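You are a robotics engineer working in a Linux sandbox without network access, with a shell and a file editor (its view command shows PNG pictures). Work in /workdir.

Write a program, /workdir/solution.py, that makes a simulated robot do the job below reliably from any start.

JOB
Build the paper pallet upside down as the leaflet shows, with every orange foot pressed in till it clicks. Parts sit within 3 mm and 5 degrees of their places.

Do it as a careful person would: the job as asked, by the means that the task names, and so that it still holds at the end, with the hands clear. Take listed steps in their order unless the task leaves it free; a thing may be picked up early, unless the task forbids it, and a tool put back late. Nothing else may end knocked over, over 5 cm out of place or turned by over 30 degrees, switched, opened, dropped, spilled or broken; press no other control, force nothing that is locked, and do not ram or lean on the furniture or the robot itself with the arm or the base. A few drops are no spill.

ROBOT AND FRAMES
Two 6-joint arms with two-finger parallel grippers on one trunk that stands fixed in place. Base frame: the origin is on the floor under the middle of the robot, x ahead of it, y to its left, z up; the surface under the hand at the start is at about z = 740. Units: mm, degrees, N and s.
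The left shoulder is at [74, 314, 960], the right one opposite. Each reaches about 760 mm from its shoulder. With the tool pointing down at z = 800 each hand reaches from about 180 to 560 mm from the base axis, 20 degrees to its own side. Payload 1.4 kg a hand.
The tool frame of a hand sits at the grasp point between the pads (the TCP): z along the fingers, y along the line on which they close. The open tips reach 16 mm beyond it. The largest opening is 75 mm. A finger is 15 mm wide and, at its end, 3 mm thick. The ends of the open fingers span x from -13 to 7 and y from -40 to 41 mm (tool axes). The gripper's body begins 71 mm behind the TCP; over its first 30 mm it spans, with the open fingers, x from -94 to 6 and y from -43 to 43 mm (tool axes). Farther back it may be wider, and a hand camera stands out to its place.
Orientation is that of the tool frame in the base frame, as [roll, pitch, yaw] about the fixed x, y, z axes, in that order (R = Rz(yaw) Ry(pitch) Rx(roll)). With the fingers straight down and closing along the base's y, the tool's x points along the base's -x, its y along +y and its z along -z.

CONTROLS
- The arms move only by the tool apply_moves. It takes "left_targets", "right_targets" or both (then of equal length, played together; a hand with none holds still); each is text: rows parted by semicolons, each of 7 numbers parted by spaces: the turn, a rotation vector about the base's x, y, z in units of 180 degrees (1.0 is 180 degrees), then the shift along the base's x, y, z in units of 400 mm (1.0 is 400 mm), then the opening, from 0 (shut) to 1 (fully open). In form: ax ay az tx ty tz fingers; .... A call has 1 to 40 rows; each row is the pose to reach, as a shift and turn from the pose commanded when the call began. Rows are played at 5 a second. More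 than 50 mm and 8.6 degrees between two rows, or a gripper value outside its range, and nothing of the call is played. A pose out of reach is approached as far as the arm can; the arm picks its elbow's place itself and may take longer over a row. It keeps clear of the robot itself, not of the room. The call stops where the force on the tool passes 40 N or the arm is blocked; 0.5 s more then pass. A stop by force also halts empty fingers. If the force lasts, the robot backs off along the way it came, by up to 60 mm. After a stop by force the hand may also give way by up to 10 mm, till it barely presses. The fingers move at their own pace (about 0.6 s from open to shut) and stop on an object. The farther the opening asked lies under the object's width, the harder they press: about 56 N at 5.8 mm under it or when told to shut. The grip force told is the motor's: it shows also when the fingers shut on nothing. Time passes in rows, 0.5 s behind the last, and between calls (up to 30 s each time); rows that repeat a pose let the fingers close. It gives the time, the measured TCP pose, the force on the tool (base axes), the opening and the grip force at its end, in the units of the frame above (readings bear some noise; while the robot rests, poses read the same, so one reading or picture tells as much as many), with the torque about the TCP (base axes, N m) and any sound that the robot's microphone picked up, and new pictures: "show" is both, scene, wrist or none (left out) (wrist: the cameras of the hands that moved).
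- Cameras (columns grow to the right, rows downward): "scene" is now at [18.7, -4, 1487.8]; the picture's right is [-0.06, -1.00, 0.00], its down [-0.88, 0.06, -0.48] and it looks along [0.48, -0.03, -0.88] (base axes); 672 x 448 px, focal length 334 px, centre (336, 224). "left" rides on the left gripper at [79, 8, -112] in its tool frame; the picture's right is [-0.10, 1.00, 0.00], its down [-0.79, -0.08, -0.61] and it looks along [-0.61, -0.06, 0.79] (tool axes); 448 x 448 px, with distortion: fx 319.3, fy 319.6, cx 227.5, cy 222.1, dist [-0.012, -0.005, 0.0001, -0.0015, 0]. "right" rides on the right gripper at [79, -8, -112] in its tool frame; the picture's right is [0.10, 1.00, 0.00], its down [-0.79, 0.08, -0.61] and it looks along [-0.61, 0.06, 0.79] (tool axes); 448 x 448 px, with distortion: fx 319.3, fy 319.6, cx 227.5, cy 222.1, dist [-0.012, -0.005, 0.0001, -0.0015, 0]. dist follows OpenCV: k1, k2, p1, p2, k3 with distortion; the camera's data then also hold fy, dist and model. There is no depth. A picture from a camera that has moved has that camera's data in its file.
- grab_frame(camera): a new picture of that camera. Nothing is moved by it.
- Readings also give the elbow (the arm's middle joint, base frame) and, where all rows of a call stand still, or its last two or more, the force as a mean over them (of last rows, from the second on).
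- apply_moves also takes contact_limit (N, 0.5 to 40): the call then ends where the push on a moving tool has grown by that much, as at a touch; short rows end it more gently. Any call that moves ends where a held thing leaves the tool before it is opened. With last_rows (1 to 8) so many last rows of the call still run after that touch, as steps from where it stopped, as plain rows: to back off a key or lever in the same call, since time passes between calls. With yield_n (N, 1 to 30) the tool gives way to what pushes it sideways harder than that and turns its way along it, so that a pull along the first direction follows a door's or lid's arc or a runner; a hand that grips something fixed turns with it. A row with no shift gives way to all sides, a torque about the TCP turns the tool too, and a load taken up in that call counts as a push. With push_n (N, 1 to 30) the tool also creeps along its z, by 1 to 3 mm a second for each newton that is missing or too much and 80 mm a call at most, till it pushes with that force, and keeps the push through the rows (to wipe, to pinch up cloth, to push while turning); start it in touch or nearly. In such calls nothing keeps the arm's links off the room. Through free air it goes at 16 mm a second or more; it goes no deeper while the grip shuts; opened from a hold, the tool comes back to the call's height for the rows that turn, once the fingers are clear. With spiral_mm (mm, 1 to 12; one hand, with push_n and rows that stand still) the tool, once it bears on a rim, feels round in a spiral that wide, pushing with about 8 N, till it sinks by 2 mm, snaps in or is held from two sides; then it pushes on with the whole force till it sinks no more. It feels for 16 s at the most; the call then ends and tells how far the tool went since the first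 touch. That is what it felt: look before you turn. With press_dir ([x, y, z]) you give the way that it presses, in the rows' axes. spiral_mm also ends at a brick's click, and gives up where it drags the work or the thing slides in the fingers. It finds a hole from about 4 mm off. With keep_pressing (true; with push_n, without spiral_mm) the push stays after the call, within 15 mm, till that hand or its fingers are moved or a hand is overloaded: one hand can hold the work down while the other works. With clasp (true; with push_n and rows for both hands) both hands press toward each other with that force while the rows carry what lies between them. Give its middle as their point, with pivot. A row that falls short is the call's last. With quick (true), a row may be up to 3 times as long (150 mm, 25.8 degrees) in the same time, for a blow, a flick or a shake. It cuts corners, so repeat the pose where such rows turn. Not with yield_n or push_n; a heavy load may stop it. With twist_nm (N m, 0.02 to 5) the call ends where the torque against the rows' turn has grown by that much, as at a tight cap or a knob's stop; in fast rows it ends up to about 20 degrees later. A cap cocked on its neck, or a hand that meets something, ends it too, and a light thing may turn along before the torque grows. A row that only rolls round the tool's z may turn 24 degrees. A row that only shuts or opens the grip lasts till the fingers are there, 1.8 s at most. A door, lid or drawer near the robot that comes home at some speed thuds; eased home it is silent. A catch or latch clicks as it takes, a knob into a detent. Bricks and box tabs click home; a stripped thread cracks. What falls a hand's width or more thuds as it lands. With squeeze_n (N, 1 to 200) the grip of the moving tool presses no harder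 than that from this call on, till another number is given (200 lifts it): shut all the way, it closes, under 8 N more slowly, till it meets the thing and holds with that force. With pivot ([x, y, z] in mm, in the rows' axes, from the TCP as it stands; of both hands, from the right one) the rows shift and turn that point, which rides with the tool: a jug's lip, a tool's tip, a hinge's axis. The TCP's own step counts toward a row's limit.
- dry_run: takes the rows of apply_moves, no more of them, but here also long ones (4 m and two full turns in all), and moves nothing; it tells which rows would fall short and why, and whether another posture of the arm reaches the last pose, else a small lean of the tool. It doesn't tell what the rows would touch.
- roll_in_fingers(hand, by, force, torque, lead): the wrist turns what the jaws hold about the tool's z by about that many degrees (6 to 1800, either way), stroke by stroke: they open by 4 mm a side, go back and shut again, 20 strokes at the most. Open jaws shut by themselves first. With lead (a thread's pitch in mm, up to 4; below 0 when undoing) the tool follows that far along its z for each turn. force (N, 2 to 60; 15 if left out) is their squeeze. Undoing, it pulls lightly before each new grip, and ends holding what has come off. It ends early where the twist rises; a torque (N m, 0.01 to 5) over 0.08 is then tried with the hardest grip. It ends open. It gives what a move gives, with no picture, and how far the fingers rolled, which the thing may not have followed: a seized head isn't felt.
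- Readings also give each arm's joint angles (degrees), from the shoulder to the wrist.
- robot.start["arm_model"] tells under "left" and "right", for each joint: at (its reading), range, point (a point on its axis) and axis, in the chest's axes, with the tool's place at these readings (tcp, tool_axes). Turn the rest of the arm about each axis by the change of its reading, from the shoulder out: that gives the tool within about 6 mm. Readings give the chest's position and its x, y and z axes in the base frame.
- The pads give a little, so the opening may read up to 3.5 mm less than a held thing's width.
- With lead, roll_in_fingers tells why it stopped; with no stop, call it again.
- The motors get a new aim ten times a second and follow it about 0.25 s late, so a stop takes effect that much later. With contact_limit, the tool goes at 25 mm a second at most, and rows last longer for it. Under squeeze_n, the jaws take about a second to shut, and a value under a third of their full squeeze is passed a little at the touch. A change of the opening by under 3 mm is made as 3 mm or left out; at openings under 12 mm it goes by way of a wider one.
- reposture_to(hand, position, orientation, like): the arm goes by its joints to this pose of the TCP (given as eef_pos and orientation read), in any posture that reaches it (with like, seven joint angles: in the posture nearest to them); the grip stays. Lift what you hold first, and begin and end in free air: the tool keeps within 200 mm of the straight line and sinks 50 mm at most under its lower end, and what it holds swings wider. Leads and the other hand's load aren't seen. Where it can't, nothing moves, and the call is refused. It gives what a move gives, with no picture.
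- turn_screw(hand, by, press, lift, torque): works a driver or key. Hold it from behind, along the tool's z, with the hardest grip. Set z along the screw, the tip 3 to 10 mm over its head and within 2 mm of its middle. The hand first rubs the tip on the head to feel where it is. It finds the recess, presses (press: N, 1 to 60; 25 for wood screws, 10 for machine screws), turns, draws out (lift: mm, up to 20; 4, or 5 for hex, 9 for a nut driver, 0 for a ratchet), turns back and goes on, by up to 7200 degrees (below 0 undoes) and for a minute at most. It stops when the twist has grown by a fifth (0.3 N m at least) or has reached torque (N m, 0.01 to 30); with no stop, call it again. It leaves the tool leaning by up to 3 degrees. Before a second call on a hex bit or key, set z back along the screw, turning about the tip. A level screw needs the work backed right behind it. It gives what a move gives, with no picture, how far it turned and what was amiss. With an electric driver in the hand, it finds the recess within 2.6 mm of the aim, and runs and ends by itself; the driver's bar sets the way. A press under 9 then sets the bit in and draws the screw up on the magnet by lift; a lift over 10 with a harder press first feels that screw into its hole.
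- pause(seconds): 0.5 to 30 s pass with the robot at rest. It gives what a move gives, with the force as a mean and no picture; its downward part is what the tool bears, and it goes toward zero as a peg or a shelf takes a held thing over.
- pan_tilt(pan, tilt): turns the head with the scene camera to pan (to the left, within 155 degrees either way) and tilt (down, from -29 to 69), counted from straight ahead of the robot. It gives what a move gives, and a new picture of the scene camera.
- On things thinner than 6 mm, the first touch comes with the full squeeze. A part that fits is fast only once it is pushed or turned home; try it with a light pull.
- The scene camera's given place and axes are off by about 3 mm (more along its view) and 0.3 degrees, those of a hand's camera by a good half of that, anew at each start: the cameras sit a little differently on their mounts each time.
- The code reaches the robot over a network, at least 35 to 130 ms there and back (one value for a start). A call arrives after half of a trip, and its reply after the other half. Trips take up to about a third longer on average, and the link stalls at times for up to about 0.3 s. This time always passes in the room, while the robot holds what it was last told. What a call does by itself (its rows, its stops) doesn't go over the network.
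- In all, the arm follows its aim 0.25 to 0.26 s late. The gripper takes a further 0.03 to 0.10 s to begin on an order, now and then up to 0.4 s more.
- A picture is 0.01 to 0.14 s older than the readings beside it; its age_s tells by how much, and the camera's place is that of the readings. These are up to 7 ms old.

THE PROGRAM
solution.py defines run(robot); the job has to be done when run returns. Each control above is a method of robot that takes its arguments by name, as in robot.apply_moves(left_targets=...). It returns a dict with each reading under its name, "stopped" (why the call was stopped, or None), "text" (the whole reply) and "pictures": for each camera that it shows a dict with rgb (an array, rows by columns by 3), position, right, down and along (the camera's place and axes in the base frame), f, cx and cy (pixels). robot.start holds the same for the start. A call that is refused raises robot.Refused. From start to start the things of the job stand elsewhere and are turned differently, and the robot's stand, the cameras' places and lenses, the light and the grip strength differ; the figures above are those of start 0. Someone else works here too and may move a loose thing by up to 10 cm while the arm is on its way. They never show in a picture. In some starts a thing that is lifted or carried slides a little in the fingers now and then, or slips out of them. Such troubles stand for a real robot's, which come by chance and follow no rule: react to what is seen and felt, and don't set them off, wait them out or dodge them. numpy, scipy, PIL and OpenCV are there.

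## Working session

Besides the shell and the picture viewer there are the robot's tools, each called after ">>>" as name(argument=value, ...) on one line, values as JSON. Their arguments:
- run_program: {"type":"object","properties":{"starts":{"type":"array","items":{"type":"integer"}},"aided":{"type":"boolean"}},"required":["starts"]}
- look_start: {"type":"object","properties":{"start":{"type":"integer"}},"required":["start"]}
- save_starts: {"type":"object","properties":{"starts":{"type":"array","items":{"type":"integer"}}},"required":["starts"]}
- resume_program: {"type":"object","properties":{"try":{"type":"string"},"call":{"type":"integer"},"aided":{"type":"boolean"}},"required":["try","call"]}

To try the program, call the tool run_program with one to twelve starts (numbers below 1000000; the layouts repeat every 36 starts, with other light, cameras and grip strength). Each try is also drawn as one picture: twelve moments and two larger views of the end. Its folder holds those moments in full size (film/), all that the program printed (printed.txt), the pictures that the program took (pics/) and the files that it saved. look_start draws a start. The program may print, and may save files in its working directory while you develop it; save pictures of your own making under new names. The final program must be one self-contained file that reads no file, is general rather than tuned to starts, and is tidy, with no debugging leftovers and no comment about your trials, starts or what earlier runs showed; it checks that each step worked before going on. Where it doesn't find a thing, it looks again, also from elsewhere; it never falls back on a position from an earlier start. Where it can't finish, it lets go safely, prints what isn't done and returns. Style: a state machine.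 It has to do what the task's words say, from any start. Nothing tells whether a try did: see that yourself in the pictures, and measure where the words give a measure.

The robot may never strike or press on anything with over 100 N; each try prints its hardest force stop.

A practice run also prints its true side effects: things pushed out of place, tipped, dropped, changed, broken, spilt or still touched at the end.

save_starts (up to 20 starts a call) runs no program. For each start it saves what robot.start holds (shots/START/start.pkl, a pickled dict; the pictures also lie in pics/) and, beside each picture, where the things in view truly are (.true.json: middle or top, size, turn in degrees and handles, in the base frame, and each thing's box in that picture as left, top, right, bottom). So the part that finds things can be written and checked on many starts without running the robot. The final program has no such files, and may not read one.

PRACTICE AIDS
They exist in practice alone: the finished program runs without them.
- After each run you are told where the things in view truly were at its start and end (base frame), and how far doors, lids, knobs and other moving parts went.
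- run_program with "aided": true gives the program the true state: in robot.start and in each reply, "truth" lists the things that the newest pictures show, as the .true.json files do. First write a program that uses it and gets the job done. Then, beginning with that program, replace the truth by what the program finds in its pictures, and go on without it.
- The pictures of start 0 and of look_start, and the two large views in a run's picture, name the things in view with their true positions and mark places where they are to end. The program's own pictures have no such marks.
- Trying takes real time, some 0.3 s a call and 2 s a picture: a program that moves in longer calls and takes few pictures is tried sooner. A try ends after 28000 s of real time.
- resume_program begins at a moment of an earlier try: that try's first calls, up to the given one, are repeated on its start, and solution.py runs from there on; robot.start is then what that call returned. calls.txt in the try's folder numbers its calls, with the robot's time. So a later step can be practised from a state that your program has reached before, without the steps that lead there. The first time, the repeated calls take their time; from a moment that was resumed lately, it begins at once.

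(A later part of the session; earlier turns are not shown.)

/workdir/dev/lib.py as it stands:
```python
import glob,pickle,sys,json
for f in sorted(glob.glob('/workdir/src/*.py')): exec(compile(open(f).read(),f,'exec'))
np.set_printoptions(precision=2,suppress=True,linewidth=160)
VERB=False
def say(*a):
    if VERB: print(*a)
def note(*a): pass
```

```bash
cd /workdir && cat src/i_hand.py
```

```text
# -------------------------------------------------------------------- hand

PARKED = np.array([-75.0, 0, 95, 85, 90, -30])
SQUEEZE = 25.0
WIDE = (10, 6, 4, 3, 2, 2)
SWEEP = [(330, 0, 0), (480, 40, 15), (590, 150, 35), (600, 380, 35), (500, 580, 25), (420, 300, 5), (270, 560, 0), (250, 250, -10)]


class Entry:
    """How a kind of part goes in: tipped about its end, so that one edge catches, then slid home and set upright."""

    def __init__(self, end, lean, start, finish, within):
        self.end, self.lean, self.start, self.finish, self.within = pose(end * UP), lean, start, finish, within

    def pose(self, level, way, along, height, lean=1.0):
        """The pose of the part's end: so far along the way, with its lowest edge so high."""
        edge = CORE_RADIUS * math.sin(math.radians(lean * self.lean)) * np.linalg.norm(way)
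        return nudged(level @ self.end, np.r_[along * way + (height + edge) * UP, lean * self.lean * np.cross(UP, way)])


ENTRIES = {"core": Entry(-CORE_HALF, 12, -2.5, 1.5, 2.2), "runner": Entry(-RUNNER_HALF[2], 8, 1.2, -1.0, 1.2),
           "foot": Entry(-FOOT_HALF, 0, 0, 0, 1.4)}


class Hand(Arm):
    """An arm with its camera and the part that it holds."""

    def __init__(self, link, side, world):
        super().__init__(link, side)
        self.world = world
        self.held = self.hold = self.sight = None

    @property
    def obstacles(self):
        return [thing for thing in self.world.things if thing is not self.held] + ROBOT_BODY

    def view(self):
        """A picture from the hand with the gripper masked, and the camera's pose on the tool."""
        view, tool = self.link.view(self.side), self.tool
        mount = inverse(self.read_pose()) @ view.camera
        view.camera = tool @ mount
        finger = [(x, y, z) for z, back, front, inner, outer in finger_rows(self.width)
                  for x in (back, front + 1) for y in (inner - 2, outer + 2)]
        finger += [(x, self.width / 2 + y, FINGER_END + 2) for x in (-7, 7) for y in (-2, 5)]
        body = [(x, y, z) for x in (-96, 8) for y in (-62, 62) for z in (-62, -90)]
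        for solid in (finger, np.array(finger) * [1, -1, 1], body):
            paint(view.free, view.pixels(carry(tool, solid)), 0)
        return view, mount

    def follow_held(self, view):
        """Fits the held part's pose between the fingers, then masks it."""
        part, tool = self.held, self.tool
        axes = np.kron(np.eye(2), tool[:3, :3].T)
        spreads = ([1.5, 2, 1.5, 0.7, 1.5, 0.7], [10 if part.kind == "runner" else 6, 2, 6, 3, 10, 3])
        part.at = tool @ self.hold
        best_fit(view, part, [Freedom([part], tool[:3, 3], axes * np.c_[spread]) for spread in spreads], self.world.things)
        self.hold = inverse(tool) @ part.at
        view.free[widened(view.covered_by(part), 2) > 0] = 0

    def fit_surroundings(self, view, loaded):
        """Fits the camera and the things near it, leaving out parts that don't match; also tells if most did."""
        world, tool = self.world, self.tool
        doubt = self.calibration.doubt(self.q, self.way) + loaded * np.diag([1.5, 1.5, 2.5, 0.3, 0.3, 0.3]) ** 2
        camera = Freedom(None, tool[:3, 3], np.linalg.cholesky(doubt).T)
        parts = [part for part in world.parts if part is not self.held and np.linalg.norm(part.place - tool[:3, 3]) < 300]
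        screens = [thing for thing in world.things if thing is not self.held and thing not in [world.deck] + parts]
        expected = 0
        for attempt in range(3):
            riders = [part for part in parts if part in world.seated()]
            freedoms = [Freedom.level([world.deck] + riders, 2, 0.5)] * world.jolted
            freedoms += [Freedom.level([part], *((0.7, 0.3) if part in riders else (3, 3))) for part in parts]
            fit = Fit(view, [world.deck] + parts, [camera] + freedoms, screens)
            (fit.search() if np.trace(doubt[:3, :3]) > 60 else fit).refine(WIDE)
            expected = max(expected, fit.shown.sum())
            wrong = [part for part, shown in zip(parts, fit.shown[1:]) if shown > 3 and fit.count(part) < 0.55 * shown]
            if not wrong or attempt == 2:
                break
            fit.undo()
            parts, screens = [part for part in parts if part not in wrong], screens + wrong
        return fit, not fit.contradicts(world.deck) and (expected < 25 or fit.matched.sum() > 0.35 * expected)

    def look(self, loaded=False):
        """Learns from a picture where the tool and the things round it truly are; looks twice if it makes no sense."""
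        world, deck_before = self.world, self.world.deck.at
        for last in (False, True):
            view, mount = self.view()
            if self.held:
                self.follow_held(view)
            fit, plausible = self.fit_surroundings(view, loaded)
            note("look", view, fit)  #DEV
            say("   look" + " IMPLAUSIBLE" * (not plausible), " ".join("%s%d/%d" % (p.kind[0], m, s) for p, m, s in zip(fit.parts, fit.matched, fit.shown) if s), twist_between(self.tool, view.camera @ inverse(mount)))  #DEV
            if plausible or last:
                break
            fit.undo()
            self.calibration.distrust()
            self.link.call("pause", seconds=0.5)
        if fit.contradicts(world.deck):
            fit.undo()
            raise Mishap("the deck is not where it was")
        seen, self.sight = view.camera @ inverse(mount), fit
        for part in world.seated():
            if part not in fit.parts:
                part.at = world.deck.at @ inverse(deck_before) @ part.at
        if not loaded:
            self.calibration.learn(self.q, self.way, seen, fit.covariance(fit.freedoms[0]))
        if self.held:
            self.held.at = seen @ self.hold

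    def inspect(self, part):
        """Fits a part to the last picture, allowing that it is raised or tilted; tells whether it is there."""
        tilt, slot = 2 if part.kind == "runner" else 6, self.world.slot_at(part)
        best = (0.0, part.at)
        for at in [part.at] + ([nearest_pose(part, at) for at in slot.guesses()] if slot else []):
            part.at = at
            freedoms = [Freedom.level([part], 1.5, 0.7, 0.5), Freedom.level([part], 3, 2, 4, tilt),
                        Freedom.level([part], 7, 4, 5, 2 * tilt)]
            share = best_fit(self.sight.view, part, freedoms[part.kind == "runner":], self.world.things)
            best = (share, part.at) if share > best[0] + 0.07 else best
            if best[0] > 0.75:
                break
        part.at = best[1]
        return best[0] > (0.8 if slot and slot.kind == "core" and slot.shows_hole(self.sight.view) else 0.6)

    def inspect_propped(self, part):
        """Tries whether a part lies on or against others; tells whether it was found so."""
        best = (0.6, None)
        for at in part.propped():
            guess = Part(part.kind, at)
            fit = Fit(self.sight.view, [guess], [Freedom.level([guess], 5, 4, 7, 8)],
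                      [thing for thing in self.world.things if thing is not part]).refine(WIDE)
            if fit.count(guess) > 25 and guess.bottom > TABLE - 6:
                best = max(best, (fit.share(guess), guess.at), key=lambda match: match[0])
        say("   propped", best[0], best[1] is not None and twist_between(part.at, best[1]))  #DEV
        if best[1] is not None:
            part.at, part.seen_from = best[1], None
        return best[1] is not None

    def find(self, part):
        """Makes sure where a loose part lies; one that is not there is forgotten."""
        self.look()
        world, slot = self.world, self.world.slot_at(part)
        if not slot:
            if part in self.sight.parts and self.sight.share(part) > 0.7:
                return
            others = [thing for thing in world.things if thing is not part]
            survey = Survey(self.sight.view, world.outline)
            found, quality = survey.likeliest(part.kind, survey.evidence(part.kind, others), world.ground(part.place), others)
            say("   refound", quality, found and (found.place, found.axis))  #DEV
            if quality > 0.72:
                part.at = nearest_pose(part, found.at)
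                return
        if not self.inspect(part) and not self.inspect_propped(part):
            world.forget(part)
            if slot:
                slot.seen_empty = True
            raise Mishap("a %s is not where it was" % part.kind)

    def sweep(self):
        """Looks over this side of the table from above for the missing parts, till one is found."""
        world, known = self.world, len(self.world.parts)
        for x, y, lean in SWEEP:
            place = np.array([x, y * SIDES[self.side], TABLE + 200])
            tool = pose(place, rot_z(heading(place - arm_base(self.side))) @ rot_y(-lean) @ DOWN)
            if len(world.parts) == known and np.isfinite(reach_costs(self, tool[None], self.opening, self.obstacles)[0]):
                self.travel(tool)
                self.look()
                world.seek_parts(Survey(self.sight.view, world.outline))
        self.park()

    def travel(self, goal):
        """Goes to a tool pose by the lowest way that keeps clear of all things."""
        balls = hand_balls(self.side, max(self.width, self.opening))
        if self.held:
            load = part_balls(self.held)
            balls = np.vstack([balls, np.c_[carry(self.hold, load[:, :3]), load[:, 3]]])
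        start, ways = self.tool, []
        for level in min(start[2, 3], goal[2, 3]) + np.arange(0, 301, 30):
            first, last = (raised(end, max(0.0, level - end[2, 3])) for end in (start, goal))
            rise, sink = self.line(start, first, 25), self.line(last, goal, 20)
            over = self.calibration.joints(last)
            path = np.clip([self.q] + rise + list(np.linspace(rise[-1], over, 24)) + sink, JOINT_LOW + 2, JOINT_HIGH - 2)
            tools = np.array([self.calibration.tool(q) for q in path])
            gaps = clearance(tools, balls, self.obstacles)
            run = np.r_[0, np.cumsum(np.linalg.norm(np.diff(tools[:, :3, 3], axis=0), axis=1))]
            wanted = np.minimum(22, np.minimum(gaps[0] + 0.15 * run, gaps[-1] + 0.15 * (run[-1] - run)))
            ways.append(((gaps - wanted).min(), np.vstack([path[1:len(rise) + 2], path[[-len(sink) - 1]], path[-len(sink) - 1:]])))
            if ways[-1][0] > -2:
                break
        lack, path = max(ways, key=lambda way: way[0])
        if lack < -2: say("   tight way", round(lack, 1))  #DEV
        if lack < -18:
            raise Mishap("the %s arm finds no clear way" % self.side)
        self.follow(path, rest=2)

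    def park(self):
        if np.abs(self.q - PARKED).max() > 5:
            self.travel(self.calibration.tool(PARKED))
        if self.held:
            self.held.at = self.tool @ self.hold

    def approach(self, goal, within):
        """Goes in to a pose, and once more with its miss taken off if it comes to rest too far from it."""
        start = self.tool
        self.glide(goal, 6, free=False)
        miss = goal[:3, 3] - self.tool[:3, 3]
        say("   approach", miss)  #DEV
        if np.linalg.norm(miss) > within:
            self.glide(nudged(goal, 0.6 * twist_between(goal, start)), 8, free=False)
            self.glide(shifted(goal, np.clip(miss, -6, 6)), 6, free=False)
            say("   again", goal[:3, 3] - self.tool[:3, 3])  #DEV

    def take(self, transfer):
        """Grips and lifts the part that has just been found."""
        part, grasp = transfer.part, transfer.grasp
        grip = inverse(transfer.origin) @ transfer.take
        goal, change = part.at @ grip, twist_between(transfer.origin, part.at)
        gap = clearance(np.array([goal, backed_off(goal, 0.35)]), hand_balls(self.side, self.opening), self.obstacles).min()
        say("   found", change, "gap", round(gap, 1))  #DEV
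        if np.linalg.norm(change[:3]) > 20 or np.linalg.norm(change[3:]) > 15 or gap < -3:
            raise Mishap("a %s lies otherwise than planned" % part.kind)
        self.glide(backed_off(goal, 0.35))
        self.look()
        if part not in self.sight.parts and Fit(self.sight.view, [part], [Freedom.level([part], 2, 2)],
                                                self.world.things).refine().contradicts(part):
            raise Mishap("a %s is gone from before the fingers" % part.kind)
        self.approach(part.at @ grip, 3.0)
        self.grip(0, 6, squeeze_n=SQUEEZE)
        say("   gripped", self.width)  #DEV
        if not grasp.width - 7 < self.width < grasp.width + 5 + abs(grasp.skew) / 3:
            self.let_go(grasp.opening)
            raise Mishap("the fingers missed a %s" % part.kind)
        self.held, self.hold = part, inverse(self.tool) @ part.at
        self.hold = nudged(self.hold, np.r_[0, -self.hold[1, 3], 0, 0, 0, 0] * (not grasp.skew))
        self.glide(raised(self.tool, 70))
        self.look()

    def let_go(self, opening):
        self.grip(opening)
        self.held = None
        self.glide(backed_off(self.tool))

    def set_down(self, goal, put, opening):
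        """Puts the held part down on a level surface, much as planned."""
        part = self.held
        self.travel(raised(put, 45))
        self.look()
        rest = Part(part.kind, put @ self.hold)
        if abs(goal[2, 2]) > 0.9:
            rest.at = nearest_pose(rest, goal)
        floor = Part(part.kind, goal).bottom
        rest.at = raised(rest.at, floor - rest.bottom)
        for sink in (3, 8):
            self.glide(raised(rest.at, -sink) @ inverse(self.hold), 5, free=False)
            self.look(loaded=True)
            say("   down", twist_between(rest.at, part.at), round(part.bottom - floor, 1))  #DEV
            if part.bottom < floor + 2:
                break
        part.at = part.at_rest(floor)
        self.let_go(opening)

    def way_in(self, slot):
        """The direction in which the held part can best be tipped over its slot; zero if in none."""
        level, entry = nearest_pose(self.held, slot.aim), ENTRIES[slot.kind]
        ways = [sense * level[:3, 1] for sense in (-1, 1)] if slot.kind == "runner" else SPINS[::2, :3, 0]
        tools = np.array([entry.pose(level, way, 0, 0) for way in ways]) @ inverse(self.hold @ entry.end)
        costs = reach_costs(self, tools, self.width, self.obstacles)
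        return ways[costs.argmin()] if entry.lean and np.isfinite(costs.min()) else np.zeros(3)

    def seat(self, slot, put):
        """Brings the held part into its slot, trying again with each miss taken off; tells whether it is in."""
        part, entry, touch = self.held, ENTRIES[slot.kind], FIRST_TOUCH[slot.kind]
        self.travel(raised(put, touch + 45))
        self.look()
        way, offset, misses, tries = self.way_in(slot), np.zeros(6), 0, 0
        say("   way", way, way @ self.tool[:3, :3])  #DEV
        for attempt in range(20):
            level = slot.trial(part, tries)
            command = nudged(entry.pose(level, way, entry.start, touch + 4), offset) @ inverse(self.hold @ entry.end)
            joints = self.calibration.joints(command)
            self.descend(command, 16)
            self.look()
            level, grip = slot.trial(part, tries), inverse(self.hold @ entry.end)
            miss = twist_between(entry.pose(level, way, entry.start, touch + 4), part.at @ entry.end)
            error = twist_between(self.calibration.tool(joints) @ inverse(grip), part.at @ entry.end)
            offset += (-error - offset) * (0.7 if attempt else 1) * [1, 1, 1, 0, 0, slot.kind == "runner"]
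            off = np.linalg.norm(miss[:2]) + HOLE_OUT * abs(math.radians(miss[5])) * (slot.kind == "runner")
            say("   hover", attempt, "miss", miss, "error", error, self.force)  #DEV
            compare(self, part)  #DEV
            if error[2] > 10:
                return False
            misses += 1
            if off > entry.within * (0.8 + 0.2 * misses):
                continue
            depth = touch - 12 if slot.kind == "foot" else -3
            steps = [(entry.start, depth, 1), (entry.finish, depth, 1), (0, depth, 0)] if way.any() else [(0, depth, 0)]
            poses = [self.tool] + [entry.pose(level, way, *step) @ grip for step in steps]
            poses[1] = shifted(poses[1], miss[:3] * [1, 1, 0])
            self.follow([q for a, b in zip(poses, poses[1:]) for q in self.line(a, b, 3.5)], free=False)
            self.world.jolted, misses, tries = True, 0, tries + 1
            self.look(loaded=True)
            say("   peck", attempt, twist_between(nearest_pose(part, slot.aim), part.at), slot.heights(part), self.force)  #DEV
            compare(self, part)  #DEV
            if slot.heights(part).max() < touch - (3.5 if slot.kind == "runner" else 6):
                if slot.kind == "foot":
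                    self.glide(raised(poses[-1], -depth), 6, free=False)
                return True
            if tries > 6:
                break
        return False

    def press(self, slot, tool):
        """Presses a foot with the shut fingers, harder and harder till it clicks; tells whether it did."""
        touch = inverse(slot.part.at) @ tool
        self.opening = 0
        self.travel(backed_off(tool, 0.6))
        self.look()
        tool = slot.part.at @ touch
        self.glide(raised(tool, 22))
        self.approach(raised(tool, 7), 3.5)
        self.glide(raised(self.tool, -10), 3, free=False)
        light, heard = self.aim, len(self.link.sounds)
        with suppress(Mishap):  # The arm stops by itself where it can press no harder.
            for force in range(12, 37, 2 + 2 * slot.presses):
                self.play([light + self.bearing(force)] * 2)
                say("   force", force, self.force)  #DEV
                if "snap" in self.link.sounds[heard:] or np.linalg.norm(self.force) > 34:
                    break
            self.play([light] * 2)
        self.glide(backed_off(tool, 0.6))
        return "snap" in self.link.sounds[heard:]

    def rake(self, transfer):
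        """Strokes the part that has just been found toward the robot."""
        moved = transfer.part.place - transfer.origin[:3, 3]
        if np.linalg.norm(moved) > 20:
            raise Mishap("a %s lies otherwise than planned" % transfer.part.kind)
        self.glide(raised(shifted(transfer.take, moved), 25))
        self.look()
        moved = transfer.part.place - transfer.origin[:3, 3]
        self.glide(raised(shifted(transfer.take, moved), -3), 4, free=False)
        say("   hooked", transfer.take[:3, 3] + moved - self.tool[:3, 3], self.force)  #DEV
        self.link.view(self.side)  #DEV
        self.glide(shifted(transfer.put, moved), 4, free=False)
        say("   raked", transfer.put[:3, 3] + moved - self.tool[:3, 3], self.force)  #DEV
        self.link.view(self.side)  #DEV
        self.glide(raised(self.tool, 70))

    def pull(self, transfer):
        """Draws the deck along with the shut fingers in one of its holes."""
        self.opening = 0
        self.travel(raised(transfer.take, 70))
        self.look()
        self.glide(raised(transfer.take, 35))
        self.approach(raised(transfer.take, 20), 3.0)
        self.glide(transfer.take, 5, free=False)
        self.glide(transfer.put, 4, free=False)
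        back = 8 * unit(transfer.take[:3, 3] - transfer.put[:3, 3])
        self.glide(shifted(self.tool, back), 4, free=False)
        self.glide(raised(self.tool, 80))
```

```bash
cd /workdir && cat src/j_job.py; cat dev/lg.py; cat dev/build.py; ls dev
```

```text
# --------------------------------------------------------------------- job

MOST_TRANSFERS, MOST_MISHAPS, MOST_SEARCHES, MOST_PRESSES = 80, 30, 4, 4
HEAD_POSES = [dict(pan=0, tilt=58), dict(pan=-20, tilt=52), dict(pan=20, tilt=52)]


class Job:
    """The state machine: each state does one step, checks it, and gives the next state."""

    def __init__(self, robot):
        self.troubles = (Mishap, robot.Refused)
        self.link, self.world = Link(robot), World()
        self.hands = [Hand(self.link, side, self.world) for side in SIDES]
        self.planner = Planner(self.hands, self.world)
        self.transfer = self.failed = None
        self.uncalibrated, self.deck_placed = list(self.hands), False
        self.transfers = self.mishaps = self.searches = 0

    def run(self):
        state = self.prepare
        while state:
            say("==", state.__name__)  #DEV
            checkpoint(self, state)  #DEV
            try:
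                state = state()
            except self.troubles as trouble:
                print("Trouble:", trouble)
                say("TROUBLE", trouble)  #DEV
                self.failed, self.mishaps = state, self.mishaps + 1
                spare = MOST_MISHAPS - self.mishaps
                state = self.recover if spare > 0 else self.give_up if spare > -3 else self.report

    def prepare(self):
        for hand in self.hands:
            hand.follow([PARKED], rest=2)
        self.link.call("pan_tilt", **HEAD_POSES[0])
        return self.survey

    def survey(self):
        """With both arms out of the way, sees where everything lies."""
        for hand in self.hands:
            hand.park()
        if not self.world.update(self.link.view("scene"), [hand.held for hand in self.hands]):
            self.link.call("pan_tilt", **HEAD_POSES[(self.mishaps + 1) % len(HEAD_POSES)])
            raise Mishap("the deck is not to be seen")
        compare_world(self.world)  #DEV
        if any(hand.held for hand in self.hands):
            return self.set_aside
        return self.calibrate if self.uncalibrated else self.plan

    def search(self):
        """Looks again from elsewhere for the parts that are missing or seem out of reach."""
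        world = self.world
        self.searches += 1
        for part in world.loose():
            world.forget(part)
        for slot in world.slots:
            slot.seen_empty = False
        for head in HEAD_POSES[::-1]:
            self.link.call("pan_tilt", **head)
            world.update(self.link.view("scene"), [])
        for hand in self.hands:
            if any(map(world.missing, STEPS)):
                hand.sweep()
        return self.plan

    def calibrate(self):
        """Learns from pictures of the deck where each hand truly is."""
        while self.uncalibrated:
            hand = self.uncalibrated[-1]
            side, hand.calibration = SIDES[hand.side], Calibration(hand.side)
            for x, y, z, yaw, pitch in ((-100, 80, 220, -20, 0), (-50, 150, 190, -70, 10), (-40, 60, 150, 10, 0)):
                hand.travel(pose(self.world.deck.place + [x, side * y, z], rot_z(side * yaw) @ rot_y(pitch) @ DOWN))
                hand.look()
            hand.park()
            self.uncalibrated.pop()
        return self.plan

    def plan(self):
        slots = [slot for slot in self.world.slots if slot.part is None]
        if not slots or self.transfers >= MOST_TRANSFERS:
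            return self.press
        if not self.deck_placed:
            self.deck_placed, self.transfer = True, self.planner.deck_shift()
            if self.transfer:
                return self.pull_deck
        self.transfers += 1
        self.transfer = t = self.planner.next_transfer([slot for slot in slots if slot.kind == slots[0].kind])
        if t: say("PLAN", t.part.kind, t.arm.side, t.part.place, "->", t.goal[:3, 3], "slot" if t.slot else "", "a%d l%d s%d k%d" % (t.grasp.along, t.grasp.lean, t.grasp.short, t.grasp.skew), round(t.cost, 1))  #DEV
        return self.sight if self.transfer else self.search if self.searches < MOST_SEARCHES else self.press

    def pull_deck(self):
        self.transfer.arm.pull(self.transfer)
        return self.survey

    def sight(self):
        """Looks at the part from close by; one that already sits in a slot stays there."""
        hand, part = self.transfer.arm, self.transfer.part
        part.failures += 1
        hand.opening = self.transfer.grasp.opening
        hand.travel(backed_off(self.transfer.take))
        hand.find(part)
        slot = self.world.slot_at(part)
        if slot and slot.holds(part):
            slot.fill(part)
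            return self.survey
        return self.rake if self.transfer.grasp is STROKE else self.take

    def rake(self):
        self.transfer.arm.rake(self.transfer)
        return self.survey

    def take(self):
        self.transfer.arm.take(self.transfer)
        return self.seat if self.transfer.slot else self.set_down

    def set_down(self):
        transfer = self.transfer
        transfer.arm.set_down(transfer.goal, transfer.put, transfer.grasp.opening)
        transfer.part.failures -= 1
        if transfer.grasp not in GRASPS[transfer.part.kind]:
            self.planner.fetched.append(transfer.part)
        return self.survey

    def seat(self):
        hand, slot, part = self.transfer.arm, self.transfer.slot, self.transfer.part
        slot.seen_empty = False
        if not hand.seat(slot, self.transfer.put):
            raise Mishap("a %s does not go in" % part.kind)
        part.at = slot.settled(part)
        hand.let_go(self.transfer.grasp.opening)
        return self.check

    def check(self):
        """Sees whether the part that was let go sits in its slot."""
        hand, slot, part = self.transfer.arm, self.transfer.slot, self.transfer.part
        hand.look()
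        if not hand.inspect(part):
            self.world.forget(part)
            raise Mishap("a %s is not where it was let go" % part.kind)
        compare(hand, part)  #DEV
        if not slot.holds(part):
            raise Mishap("a %s does not sit in its place" % part.kind)
        slot.fill(part)
        return self.survey

    def press(self):
        slots = [slot for slot in self.world.slots
                 if slot.kind == "foot" and slot.part and not slot.clicked and slot.presses < MOST_PRESSES]
        if not slots:
            return self.finish
        slot = min(slots, key=lambda slot: (slot.presses, -slot.at[1, 3]))
        slot.presses += 1
        choice = self.planner.press(slot)
        if choice:
            hand, tool = choice
            for other in self.hands:
                if other is not hand:
                    other.park()
            slot.clicked = hand.press(slot, tool)
            say("PRESSED", slot.at[:3, 3], slot.clicked, self.link.sounds)  #DEV
        return self.press

    def recover(self):
        """Lifts the hands clear, forgets a part that has left the fingers, and shuns the pose that failed."""
        if self.failed in (self.sight, self.take, self.rake):
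            self.transfer.arm.failed_poses.append(self.transfer.take)
        elif self.failed in (self.set_down, self.seat, self.check):
            self.transfer.arm.failed_poses.append(self.transfer.put)
        for hand in self.hands:
            if hand.held and hand.width < self.transfer.grasp.width - 9:
                self.world.forget(hand.held)
                hand.held = None
            if np.abs(hand.q - PARKED).max() > 5 and hand.tool[2, 3] < TABLE + 180:
                hand.glide(raised(hand.tool, 40))
        return self.set_aside if self.transfer and self.transfer.arm.held and self.failed != self.set_aside else self.survey

    def set_aside(self):
        """Frees a hand that still holds a part after a mishap."""
        hand, grasp = self.transfer.arm, self.transfer.grasp
        aside = self.planner.set_aside(hand, grasp)
        if aside:
            hand.set_down(aside.goal, aside.put, grasp.opening)
        else:
            hand.set_down(self.transfer.origin, self.transfer.take, grasp.opening)
        return self.survey if self.mishaps < MOST_MISHAPS else self.press

    def give_up(self):
        """Puts down what is held, and presses the feet that are in."""
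        return self.set_aside if any(hand.held for hand in self.hands) else self.press

    def finish(self):
        for hand in self.hands:
            hand.park()
        self.link.view("scene")  #DEV
        compare_world(self.world)  #DEV
        return self.report

    def report(self):
        slots = self.world.slots
        lacks = ["%d of the %s parts not in place" % (count, kind) for kind in STEPS
                 for count in [COUNTS[kind] - sum(slot.kind == kind and slot.part is not None for slot in slots)] if count]
        unclicked = sum(slot.kind == "foot" and not slot.clicked for slot in slots)
        lacks += ["%d feet not clicked in" % unclicked] * (unclicked > 0)
        print("Not done: " + ", ".join(lacks) if lacks else "The pallet is built, and all six feet clicked.")


def run(robot):
    Job(robot).run()
# compact seat log:  lg.py RUN [from] [to]
import sys,re
L=open(sys.argv[1]+'/log.txt').read().splitlines(); a=int(sys.argv[2]) if len(sys.argv)>2 else 0; b=int(sys.argv[3]) if len(sys.argv)>3 else 1e9
sq=lambda s:re.sub(r'\[ ','[',re.sub(r'\s+',' ',s)).replace('.0,',',').replace('.0]',']').replace('. ',' ').replace(' ]',']')
for i,l in enumerate(L):
    m=re.match(r'(\d+) ',l)
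    if not m: print(l); continue
    if not a<=int(m.group(1))<=b: continue
    if re.search('PLAN|TROUBLE|PRESSED|CALL|tight|lost|refound|found in|hover|peck| way |down|again|Error',l):
        l=re.sub(r' error .*','',l); t=L[i+1] if i+1<len(L) and 'truth' in L[i+1] else ''
        t=re.search(r'truth (\[.*?\]) tilt (\d+) mine-truth (\[.*?\])',t)
        print(sq(l+(' | T%s t%s e%s'%t.groups() if t else ''))[:230])
import glob,sys,re
src=''.join(open(f).read() for f in sorted(glob.glob('/workdir/src/*.py')))
if 'final' in sys.argv: src=''.join(l for l in src.splitlines(True) if '#DEV' not in l)
else: src+=open('/workdir/dev/harness.py').read()+''.join(open(f).read() for f in sys.argv[1:])
compile(src,'solution.py','exec'); open('/workdir/solution.py','w').write(src); print(len(src.splitlines()),'lines')
a.png
a1.py
b.png
b1.py
b2.py
b3.py
b4.py
build.py
c0.py
c1.py
c2.py
cal1.pkl
cal1.py
cal2.py
cal3.py
cal4.py
e1.py
e2.py
e3.py
e4.py
e5.py
e6.py
e7.py
e8.py
ed.py
far.py
g0.py
h1.py
h2.py
harness.py
hv.py
k0.py
lg.py
lib.py
lib0.py
mont.py
ov.py
p1.py
p2.py
p3.py
p4.py
p5.py
p6.py
q1.py
q10.py
q11.py
q12.py
q13.py
q14.py
q15.py
q16.py
q17.py
q18.py
q19.py
q2.py
q20.py
q3.py
q4.py
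q5.py
q6.py
q7.py
q8.py
q9.py
rv.py
s1.py
s2.py
sheet.py
smoke.py
st.py
t1.py
t2.py
t3.py
t4.py
t5.py
t6.py
top.py
v0.py
x0.py
x1.py
x2.py
```

```bash
cd /workdir && python dev/lg.py runs/024_start16 | grep -n -E "TROUBLE|PRESSED|CALL" | tail -30; cat dev/q1.py dev/q14.py; cat dev/harness.py
```

```text
115:498 PRESSED [387.8 11 791] True ['snap', 'snap', 'snap', 'snap']
116:503 CALL apply_moves {} {'heard': 'snap'}
117:504 CALL apply_moves {} {'stopped': 'stopped in row 2 (right hand): the force on the tool passed its limit at 40 N (the readings are from after the stop); the commanded pose is now the measured one'}
118:504 TROUBLE the right arm stopped: stopped in row 2 (right hand): the force on the tool passed its limit at 40 N (the readings are from after the stop); the commanded pose is now the measured one
119:505 CALL apply_moves {} {'stopped': 'stopped in row 5 (right hand): the force on the tool passed its limit at 40 N (the readings are from after the stop); the commanded pose is now the measured one'}
120:505 TROUBLE the right arm stopped: stopped in row 5 (right hand): the force on the tool passed its limit at 40 N (the readings are from after the stop); the commanded pose is now the measured one
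121:506 CALL apply_moves {} {'stopped': 'stopped in row 5 (right hand): the force on the tool passed its limit at 40 N (the readings are from after the stop); the commanded pose is now the measured one'}
122:506 TROUBLE the right arm stopped: stopped in row 5 (right hand): the force on the tool passed its limit at 40 N (the readings are from after the stop); the commanded pose is now the measured one
123:507 CALL apply_moves {} {'stopped': 'stopped in row 5 (right hand): the force on the tool passed its limit at 40 N (the readings are from after the stop); the commanded pose is now the measured one'}
124:507 TROUBLE the right arm stopped: stopped in row 5 (right hand): the force on the tool passed its limit at 40 N (the readings are from after the stop); the commanded pose is now the measured one
125:508 CALL apply_moves {} {'stopped': 'stopped in row 5 (right hand): the force on the tool passed its limit at 40 N (the readings are from after the stop); the commanded pose is now the measured one'}
126:508 TROUBLE the right arm stopped: stopped in row 5 (right hand): the force on the tool passed its limit at 40 N (the readings are from after the stop); the commanded pose is now the measured one
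127:509 CALL apply_moves {} {'stopped': 'stopped in row 5 (right hand): the force on the tool passed its limit at 40 N (the readings are from after the stop); the commanded pose is now the measured one'}
128:509 TROUBLE the right arm stopped: stopped in row 5 (right hand): the force on the tool passed its limit at 40 N (the readings are from after the stop); the commanded pose is now the measured one
129:510 CALL apply_moves {} {'stopped': 'stopped in row 5 (right hand): the force on the tool passed its limit at 40 N (the readings are from after the stop); the commanded pose is now the measured one'}
130:510 TROUBLE the right arm stopped: stopped in row 5 (right hand): the force on the tool passed its limit at 40 N (the readings are from after the stop); the commanded pose is now the measured one
131:511 CALL apply_moves {} {'stopped': 'stopped in row 5 (right hand): the force on the tool passed its limit at 40 N (the readings are from after the stop); the commanded pose is now the measured one'}
132:511 TROUBLE the right arm stopped: stopped in row 5 (right hand): the force on the tool passed its limit at 40 N (the readings are from after the stop); the commanded pose is now the measured one
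133:520 CALL apply_moves {} {'heard': 'snap'}
134:522 PRESSED [403.9 -148.1 791] True ['snap', 'snap', 'snap', 'snap', 'snap', 'snap']
135:527 CALL apply_moves {} {'stopped': 'stopped in row 4 (right hand): the force on the tool passed its limit at 40 N (the readings are from after the stop); the commanded pose is now the measured one'}
136:527 TROUBLE the right arm stopped: stopped in row 4 (right hand): the force on the tool passed its limit at 40 N (the readings are from after the stop); the commanded pose is now the measured one
137:528 CALL apply_moves {} {'stopped': 'stopped in row 4 (right hand): the force on the tool passed its limit at 40 N (the readings are from after the stop); the commanded pose is now the measured one'}
138:528 TROUBLE the right arm stopped: stopped in row 4 (right hand): the force on the tool passed its limit at 40 N (the readings are from after the stop); the commanded pose is now the measured one
139:529 CALL apply_moves {} {'stopped': 'stopped in row 5 (right hand): the force on the tool passed its limit at 40 N (the readings are from after the stop); the commanded pose is now the measured one'}
140:529 TROUBLE the right arm stopped: stopped in row 5 (right hand): the force on the tool passed its limit at 40 N (the readings are from after the stop); the commanded pose is now the measured one
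141:530 CALL apply_moves {} {'stopped': 'stopped in row 9 (right hand): the force on the tool passed its limit at 40 N (the readings are from after the stop); the commanded pose is now the measured one'}
142:530 TROUBLE the right arm stopped: stopped in row 9 (right hand): the force on the tool passed its limit at 40 N (the readings are from after the stop); the commanded pose is now the measured one
143:533 CALL apply_moves {} {'stopped': 'stopped in row 6 (right hand): the force on the tool passed its limit at 40 N (the readings are from after the stop); the commanded pose is now the measured one'}
144:533 TROUBLE the right arm stopped: stopped in row 6 (right hand): the force on the tool passed its limit at 40 N (the readings are from after the stop); the commanded pose is now the measured one
exec(open('/workdir/dev/lib.py').read())
run=sys.argv[1]; N,C=pickle.load(open(run+'/notes.pkl','rb'))
cmd={}
def rp(r,s): return pose(r[s+'_eef_pos'],Rotation.from_euler('xyz',r[s+'_orientation'],degrees=True).as_matrix())
for n in range(int(sys.argv[2]),int(sys.argv[3])):
    name,a,r=C[n-1]
    if name!='apply_moves': continue
    s='left' if 'left_targets' in a else 'right'
    rows=np.array([[float(v) for v in x.split()] for x in a[s+'_targets'].split(';')])
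    print(n,s,len(rows),'shift',rows[-1,3:6]*400,'turn',rows[-1,:3]*180,'at',r[s+'_eef_pos'],r[s+'_orientation'],'F',r[s+'_force'],r.get('heard',''),(r['stopped'] or '')[:20], r['time'])
exec(open('/workdir/dev/lib.py').read())
run=sys.argv[1]; N,C=pickle.load(open(run+'/notes.pkl','rb'))
for n in map(int,sys.argv[2:]):
    name,a,r=C[n-1]; s='left' if 'left_targets' in a else 'right'
    print(n,name,r.get('time'),r.get(s+'_joint angles'),r.get(s+'_eef_pos'),r.get(s+'_force'),r.get(s+'_wrist_torque'))


import pickle as _pickle, time as _time, traceback as _tb
np.set_printoptions(precision=1, suppress=True, linewidth=200)
_LOG = open('log.txt', 'w'); _N = [0]; _NOTES = []; _TRUTH = [None]; _T0 = _time.time(); _CALLS = []; _CAM = [None]
def say(*a): print(_N[0], *a, file=_LOG, flush=True)
def logcall(name, arguments, reply):
    _N[0] += 1
    if name == 'grab_frame': _TRUTH[0] = reply.get('truth'); _CAM[0] = arguments['camera']
    extra = {k: v for k, v in reply.items() if not k.startswith(('left_', 'right_', 'chest', 'head ')) and 'allow' not in k and 'mean force' not in k
             and k not in ('text', 'time', 'pictures', 'truth', 'taken', 'stops so far') and not k.startswith('stopped in') and v}
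    if extra: say('   CALL', name, {k: v for k, v in arguments.items() if 'targets' not in k}, extra)
    _CALLS.append((name, arguments, {k: v for k, v in reply.items() if k not in ('pictures', 'text')}))
def note(tag, view, fit):
    d = getattr(fit, 'debug', None)
    _NOTES.append(dict(n=_N[0], cam=_CAM[0], tag=tag, camera=view.camera.copy(), parts=[(p.kind, p.at.copy()) for p in fit.parts], free=np.packbits(view.free),
                       px=None if d is None else view.pixels(d[0]).astype(np.float32), found=None if d is None else d[4], off=None if d is None else d[5].astype(np.float32)))
_TDECK = [None]
def _to_mine(world):
    for t in _TRUTH[0] or []:
        if t['name'] == 'pallet deck': _TDECK[0] = t
    t = _TDECK[0]
    return np.zeros(3) if t is None else np.r_[world.deck.place[:2] - t['centre'][:2], 0]
def _near(part, shift):
    ts = [t for t in _TRUTH[0] or [] if t['name'] == 'pallet ' + part.kind]
    return min(ts, key=lambda t: np.linalg.norm(part.place - shift - t['centre'])) if ts else None
def compare(hand, part):
    shift = _to_mine(hand.world); t = _near(part, shift)
    if t: say('      truth', t['centre'], 'tilt', t['tilt'], 'mine-truth', part.place - shift - t['centre'], 'my tilt %.1f' % angle_between(part.axis, UP), 'deck', _TDECK[0]['centre'][:2], _TDECK[0]['yaw'])
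def compare_world(world):
    if not _TRUTH[0]: return
    shift = _to_mine(world); bad = []
    for p in world.parts:
        t = _near(p, shift)
        if t is None or np.linalg.norm(p.place - shift - t['centre']) > 6: bad.append((p.kind, p.place.round().tolist(), t and (t['centre'], t['tilt'])))
    say('   world', _TDECK[0]['centre'], _TDECK[0]['yaw'], shift[:2], 'missing', [world.missing(k) for k in STEPS], 'bad', bad)
import sys as _sys, types as _types, os as _os
_mod = _sys.modules['sol'] = _types.ModuleType('sol'); _STATES = {}; _own = Part.__module__
for _k, _v in list(globals().items()):
    if isinstance(_v, type) and _v.__module__ == _own: _v.__module__ = 'sol'; setattr(_mod, _k, _v)
RESUME = None
def checkpoint(job, state):
    if state.__name__ not in ('plan', 'press'): return
    keep = job.link.robot, job.link.reply, job.troubles, [h.sight for h in job.hands]
    job.link.robot = job.link.reply = job.troubles = job.failed = None
    for h in job.hands: h.sight = None
    _STATES[_N[0]] = _pickle.dumps((state.__name__, job))
    job.link.robot, job.link.reply, job.troubles = keep[:3]
    for h, s in zip(job.hands, keep[3]): h.sight = s
def _patch(old, new):
    for k, v in vars(new).items(): vars(old).setdefault(k, v)
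def resumed(robot):
    name, job = _pickle.loads(_pickle.load(open('/workdir/runs/%s/states.pkl' % RESUME[0], 'rb'))[RESUME[1]])
    fresh = Job(robot); job.link.robot, job.link.reply, job.troubles = robot, robot.start, fresh.troubles
    for o, n in [(job, fresh), (job.world, fresh.world), (job.planner, fresh.planner)] + list(zip(job.hands, fresh.hands)) + list(zip(job.world.slots, pallet_slots(job.world.deck))) + [(p, Part(p.kind, p.at)) for p in job.world.things if p.kind in SOLIDS]: _patch(o, n)
    job.mishaps = 0; _TDECK[0] = dict(centre=job.world.deck.place.round().tolist(), yaw=0)
    def prepare():
        for hand in job.hands: hand.refresh(); hand.follow([hand.q], rest=1)
        return getattr(job, RESUME[2] if len(RESUME) > 2 else name)
    job.prepare = prepare; job.run()
MOST_MISHAPS = 12
_run = run
def run(robot):
    try: (resumed if RESUME else _run)(robot)
    except Exception: say(_tb.format_exc()); print(_tb.format_exc()[-600:])
    finally:
        _pickle.dump(_STATES, open('states.pkl', 'wb')); _pickle.dump((_NOTES, _CALLS), open('notes.pkl', 'wb')); print('calls', _N[0], 'robot s', [c[2]['time'] for c in _CALLS if 'time' in c[2]][-1], 'real s', round(_time.time() - _T0), 'cpu', round(_time.process_time()))
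```

```bash
cd /workdir && python dev/lg.py runs/024_start10 | grep -E "TROUBLE|PLAN|CALL" | tail -42
```

```text
18 PLAN core left [303 181.2 770] -> [394.4 180.9 780] slot a16 l0 s0 k0 0.0
39 PLAN core left [361.5 360.5 770] -> [392.8 20.3 780] slot a16 l0 s0 k0 0.1
60 PLAN core left [350.2 545.1 770] -> [392.6 -139 780] slot a16 l-24 s0 k0 0.4
81 PLAN core left [347.6 450.1 770] -> [614.7 179.7 780] slot a16 l-24 s0 k0 0.4
102 PLAN core left [579 349.1 770] -> [613.9 19.8 780] slot a16 l-32 s0 k0 0.8
129 PLAN core left [786.5 307.5 770] -> [612.1 -140.9 780] slot a21 l-56 s7 k0 3.1
137 CALL apply_moves {'squeeze_n': 25.0} {'stopped': 'stopped in row 1 (left hand): the force on the tool passed its limit at 40 N (the readings are from after the stop); the commanded pose is now the measured one'}
137 TROUBLE the left arm stopped: stopped in row 1 (left hand): the force on the tool passed its limit at 40 N (the readings are from after the stop); the commanded pose is now the measured one
138 CALL apply_moves {} {'stopped': 'stopped in row 5 (left hand): the force on the tool passed its limit at 40 N (the readings are from after the stop); the commanded pose is now the measured one'}
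138 TROUBLE the left arm stopped: stopped in row 5 (left hand): the force on the tool passed its limit at 40 N (the readings are from after the stop); the commanded pose is now the measured one
139 CALL apply_moves {} {'stopped': 'stopped in row 5 (left hand): the force on the tool passed its limit at 40 N (the readings are from after the stop); the commanded pose is now the measured one'}
139 TROUBLE the left arm stopped: stopped in row 5 (left hand): the force on the tool passed its limit at 40 N (the readings are from after the stop); the commanded pose is now the measured one
140 CALL apply_moves {} {'stopped': 'stopped in row 5 (left hand): the force on the tool passed its limit at 40 N (the readings are from after the stop); the commanded pose is now the measured one'}
140 TROUBLE the left arm stopped: stopped in row 5 (left hand): the force on the tool passed its limit at 40 N (the readings are from after the stop); the commanded pose is now the measured one
141 CALL apply_moves {} {'stopped': 'stopped in row 5 (left hand): the force on the tool passed its limit at 40 N (the readings are from after the stop); the commanded pose is now the measured one'}
141 TROUBLE the left arm stopped: stopped in row 5 (left hand): the force on the tool passed its limit at 40 N (the readings are from after the stop); the commanded pose is now the measured one
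142 CALL apply_moves {} {'stopped': 'stopped in row 6 (left hand): the force on the tool passed its limit at 40 N (the readings are from after the stop); the commanded pose is now the measured one'}
142 TROUBLE the left arm stopped: stopped in row 6 (left hand): the force on the tool passed its limit at 40 N (the readings are from after the stop); the commanded pose is now the measured one
145 PLAN core left [800.1 310.9 770] -> [612.1 -140.9 780] slot a21 l-62 s7 k0 5.9
156 CALL apply_moves {} {'stopped': 'stopped in row 5 (left hand): the force on the tool passed its limit at 40 N (the readings are from after the stop); the commanded pose is now the measured one'}
156 TROUBLE the left arm stopped: stopped in row 5 (left hand): the force on the tool passed its limit at 40 N (the readings are from after the stop); the commanded pose is now the measured one
157 CALL apply_moves {} {'stopped': 'stopped in row 4 (left hand): the force on the tool passed its limit at 40 N (the readings are from after the stop); the commanded pose is now the measured one'}
157 TROUBLE the left arm stopped: stopped in row 4 (left hand): the force on the tool passed its limit at 40 N (the readings are from after the stop); the commanded pose is now the measured one
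158 CALL apply_moves {} {'stopped': 'stopped in row 5 (left hand): the force on the tool passed its limit at 40 N (the readings are from after the stop); the commanded pose is now the measured one'}
158 TROUBLE the left arm stopped: stopped in row 5 (left hand): the force on the tool passed its limit at 40 N (the readings are from after the stop); the commanded pose is now the measured one
159 CALL apply_moves {} {'stopped': 'stopped in row 5 (left hand): the force on the tool passed its limit at 40 N (the readings are from after the stop); the commanded pose is now the measured one'}
159 TROUBLE the left arm stopped: stopped in row 5 (left hand): the force on the tool passed its limit at 40 N (the readings are from after the stop); the commanded pose is now the measured one
160 CALL apply_moves {} {'stopped': 'stopped in row 5 (left hand): the force on the tool passed its limit at 40 N (the readings are from after the stop); the commanded pose is now the measured one'}
160 TROUBLE the left arm stopped: stopped in row 5 (left hand): the force on the tool passed its limit at 40 N (the readings are from after the stop); the commanded pose is now the measured one
162 CALL apply_moves {} {'stopped': 'stopped in row 3 (left hand): the force on the tool passed its limit at 40 N (the readings are from after the stop); the commanded pose is now the measured one', 'left hand out of reach, approa
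162 TROUBLE the left arm stopped: stopped in row 3 (left hand): the force on the tool passed its limit at 40 N (the readings are from after the stop); the commanded pose is now the measured one
163 CALL apply_moves {} {'stopped': 'stopped in row 5 (left hand): the force on the tool passed its limit at 40 N (the readings are from after the stop); the commanded pose is now the measured one'}
163 TROUBLE the left arm stopped: stopped in row 5 (left hand): the force on the tool passed its limit at 40 N (the readings are from after the stop); the commanded pose is now the measured one
```

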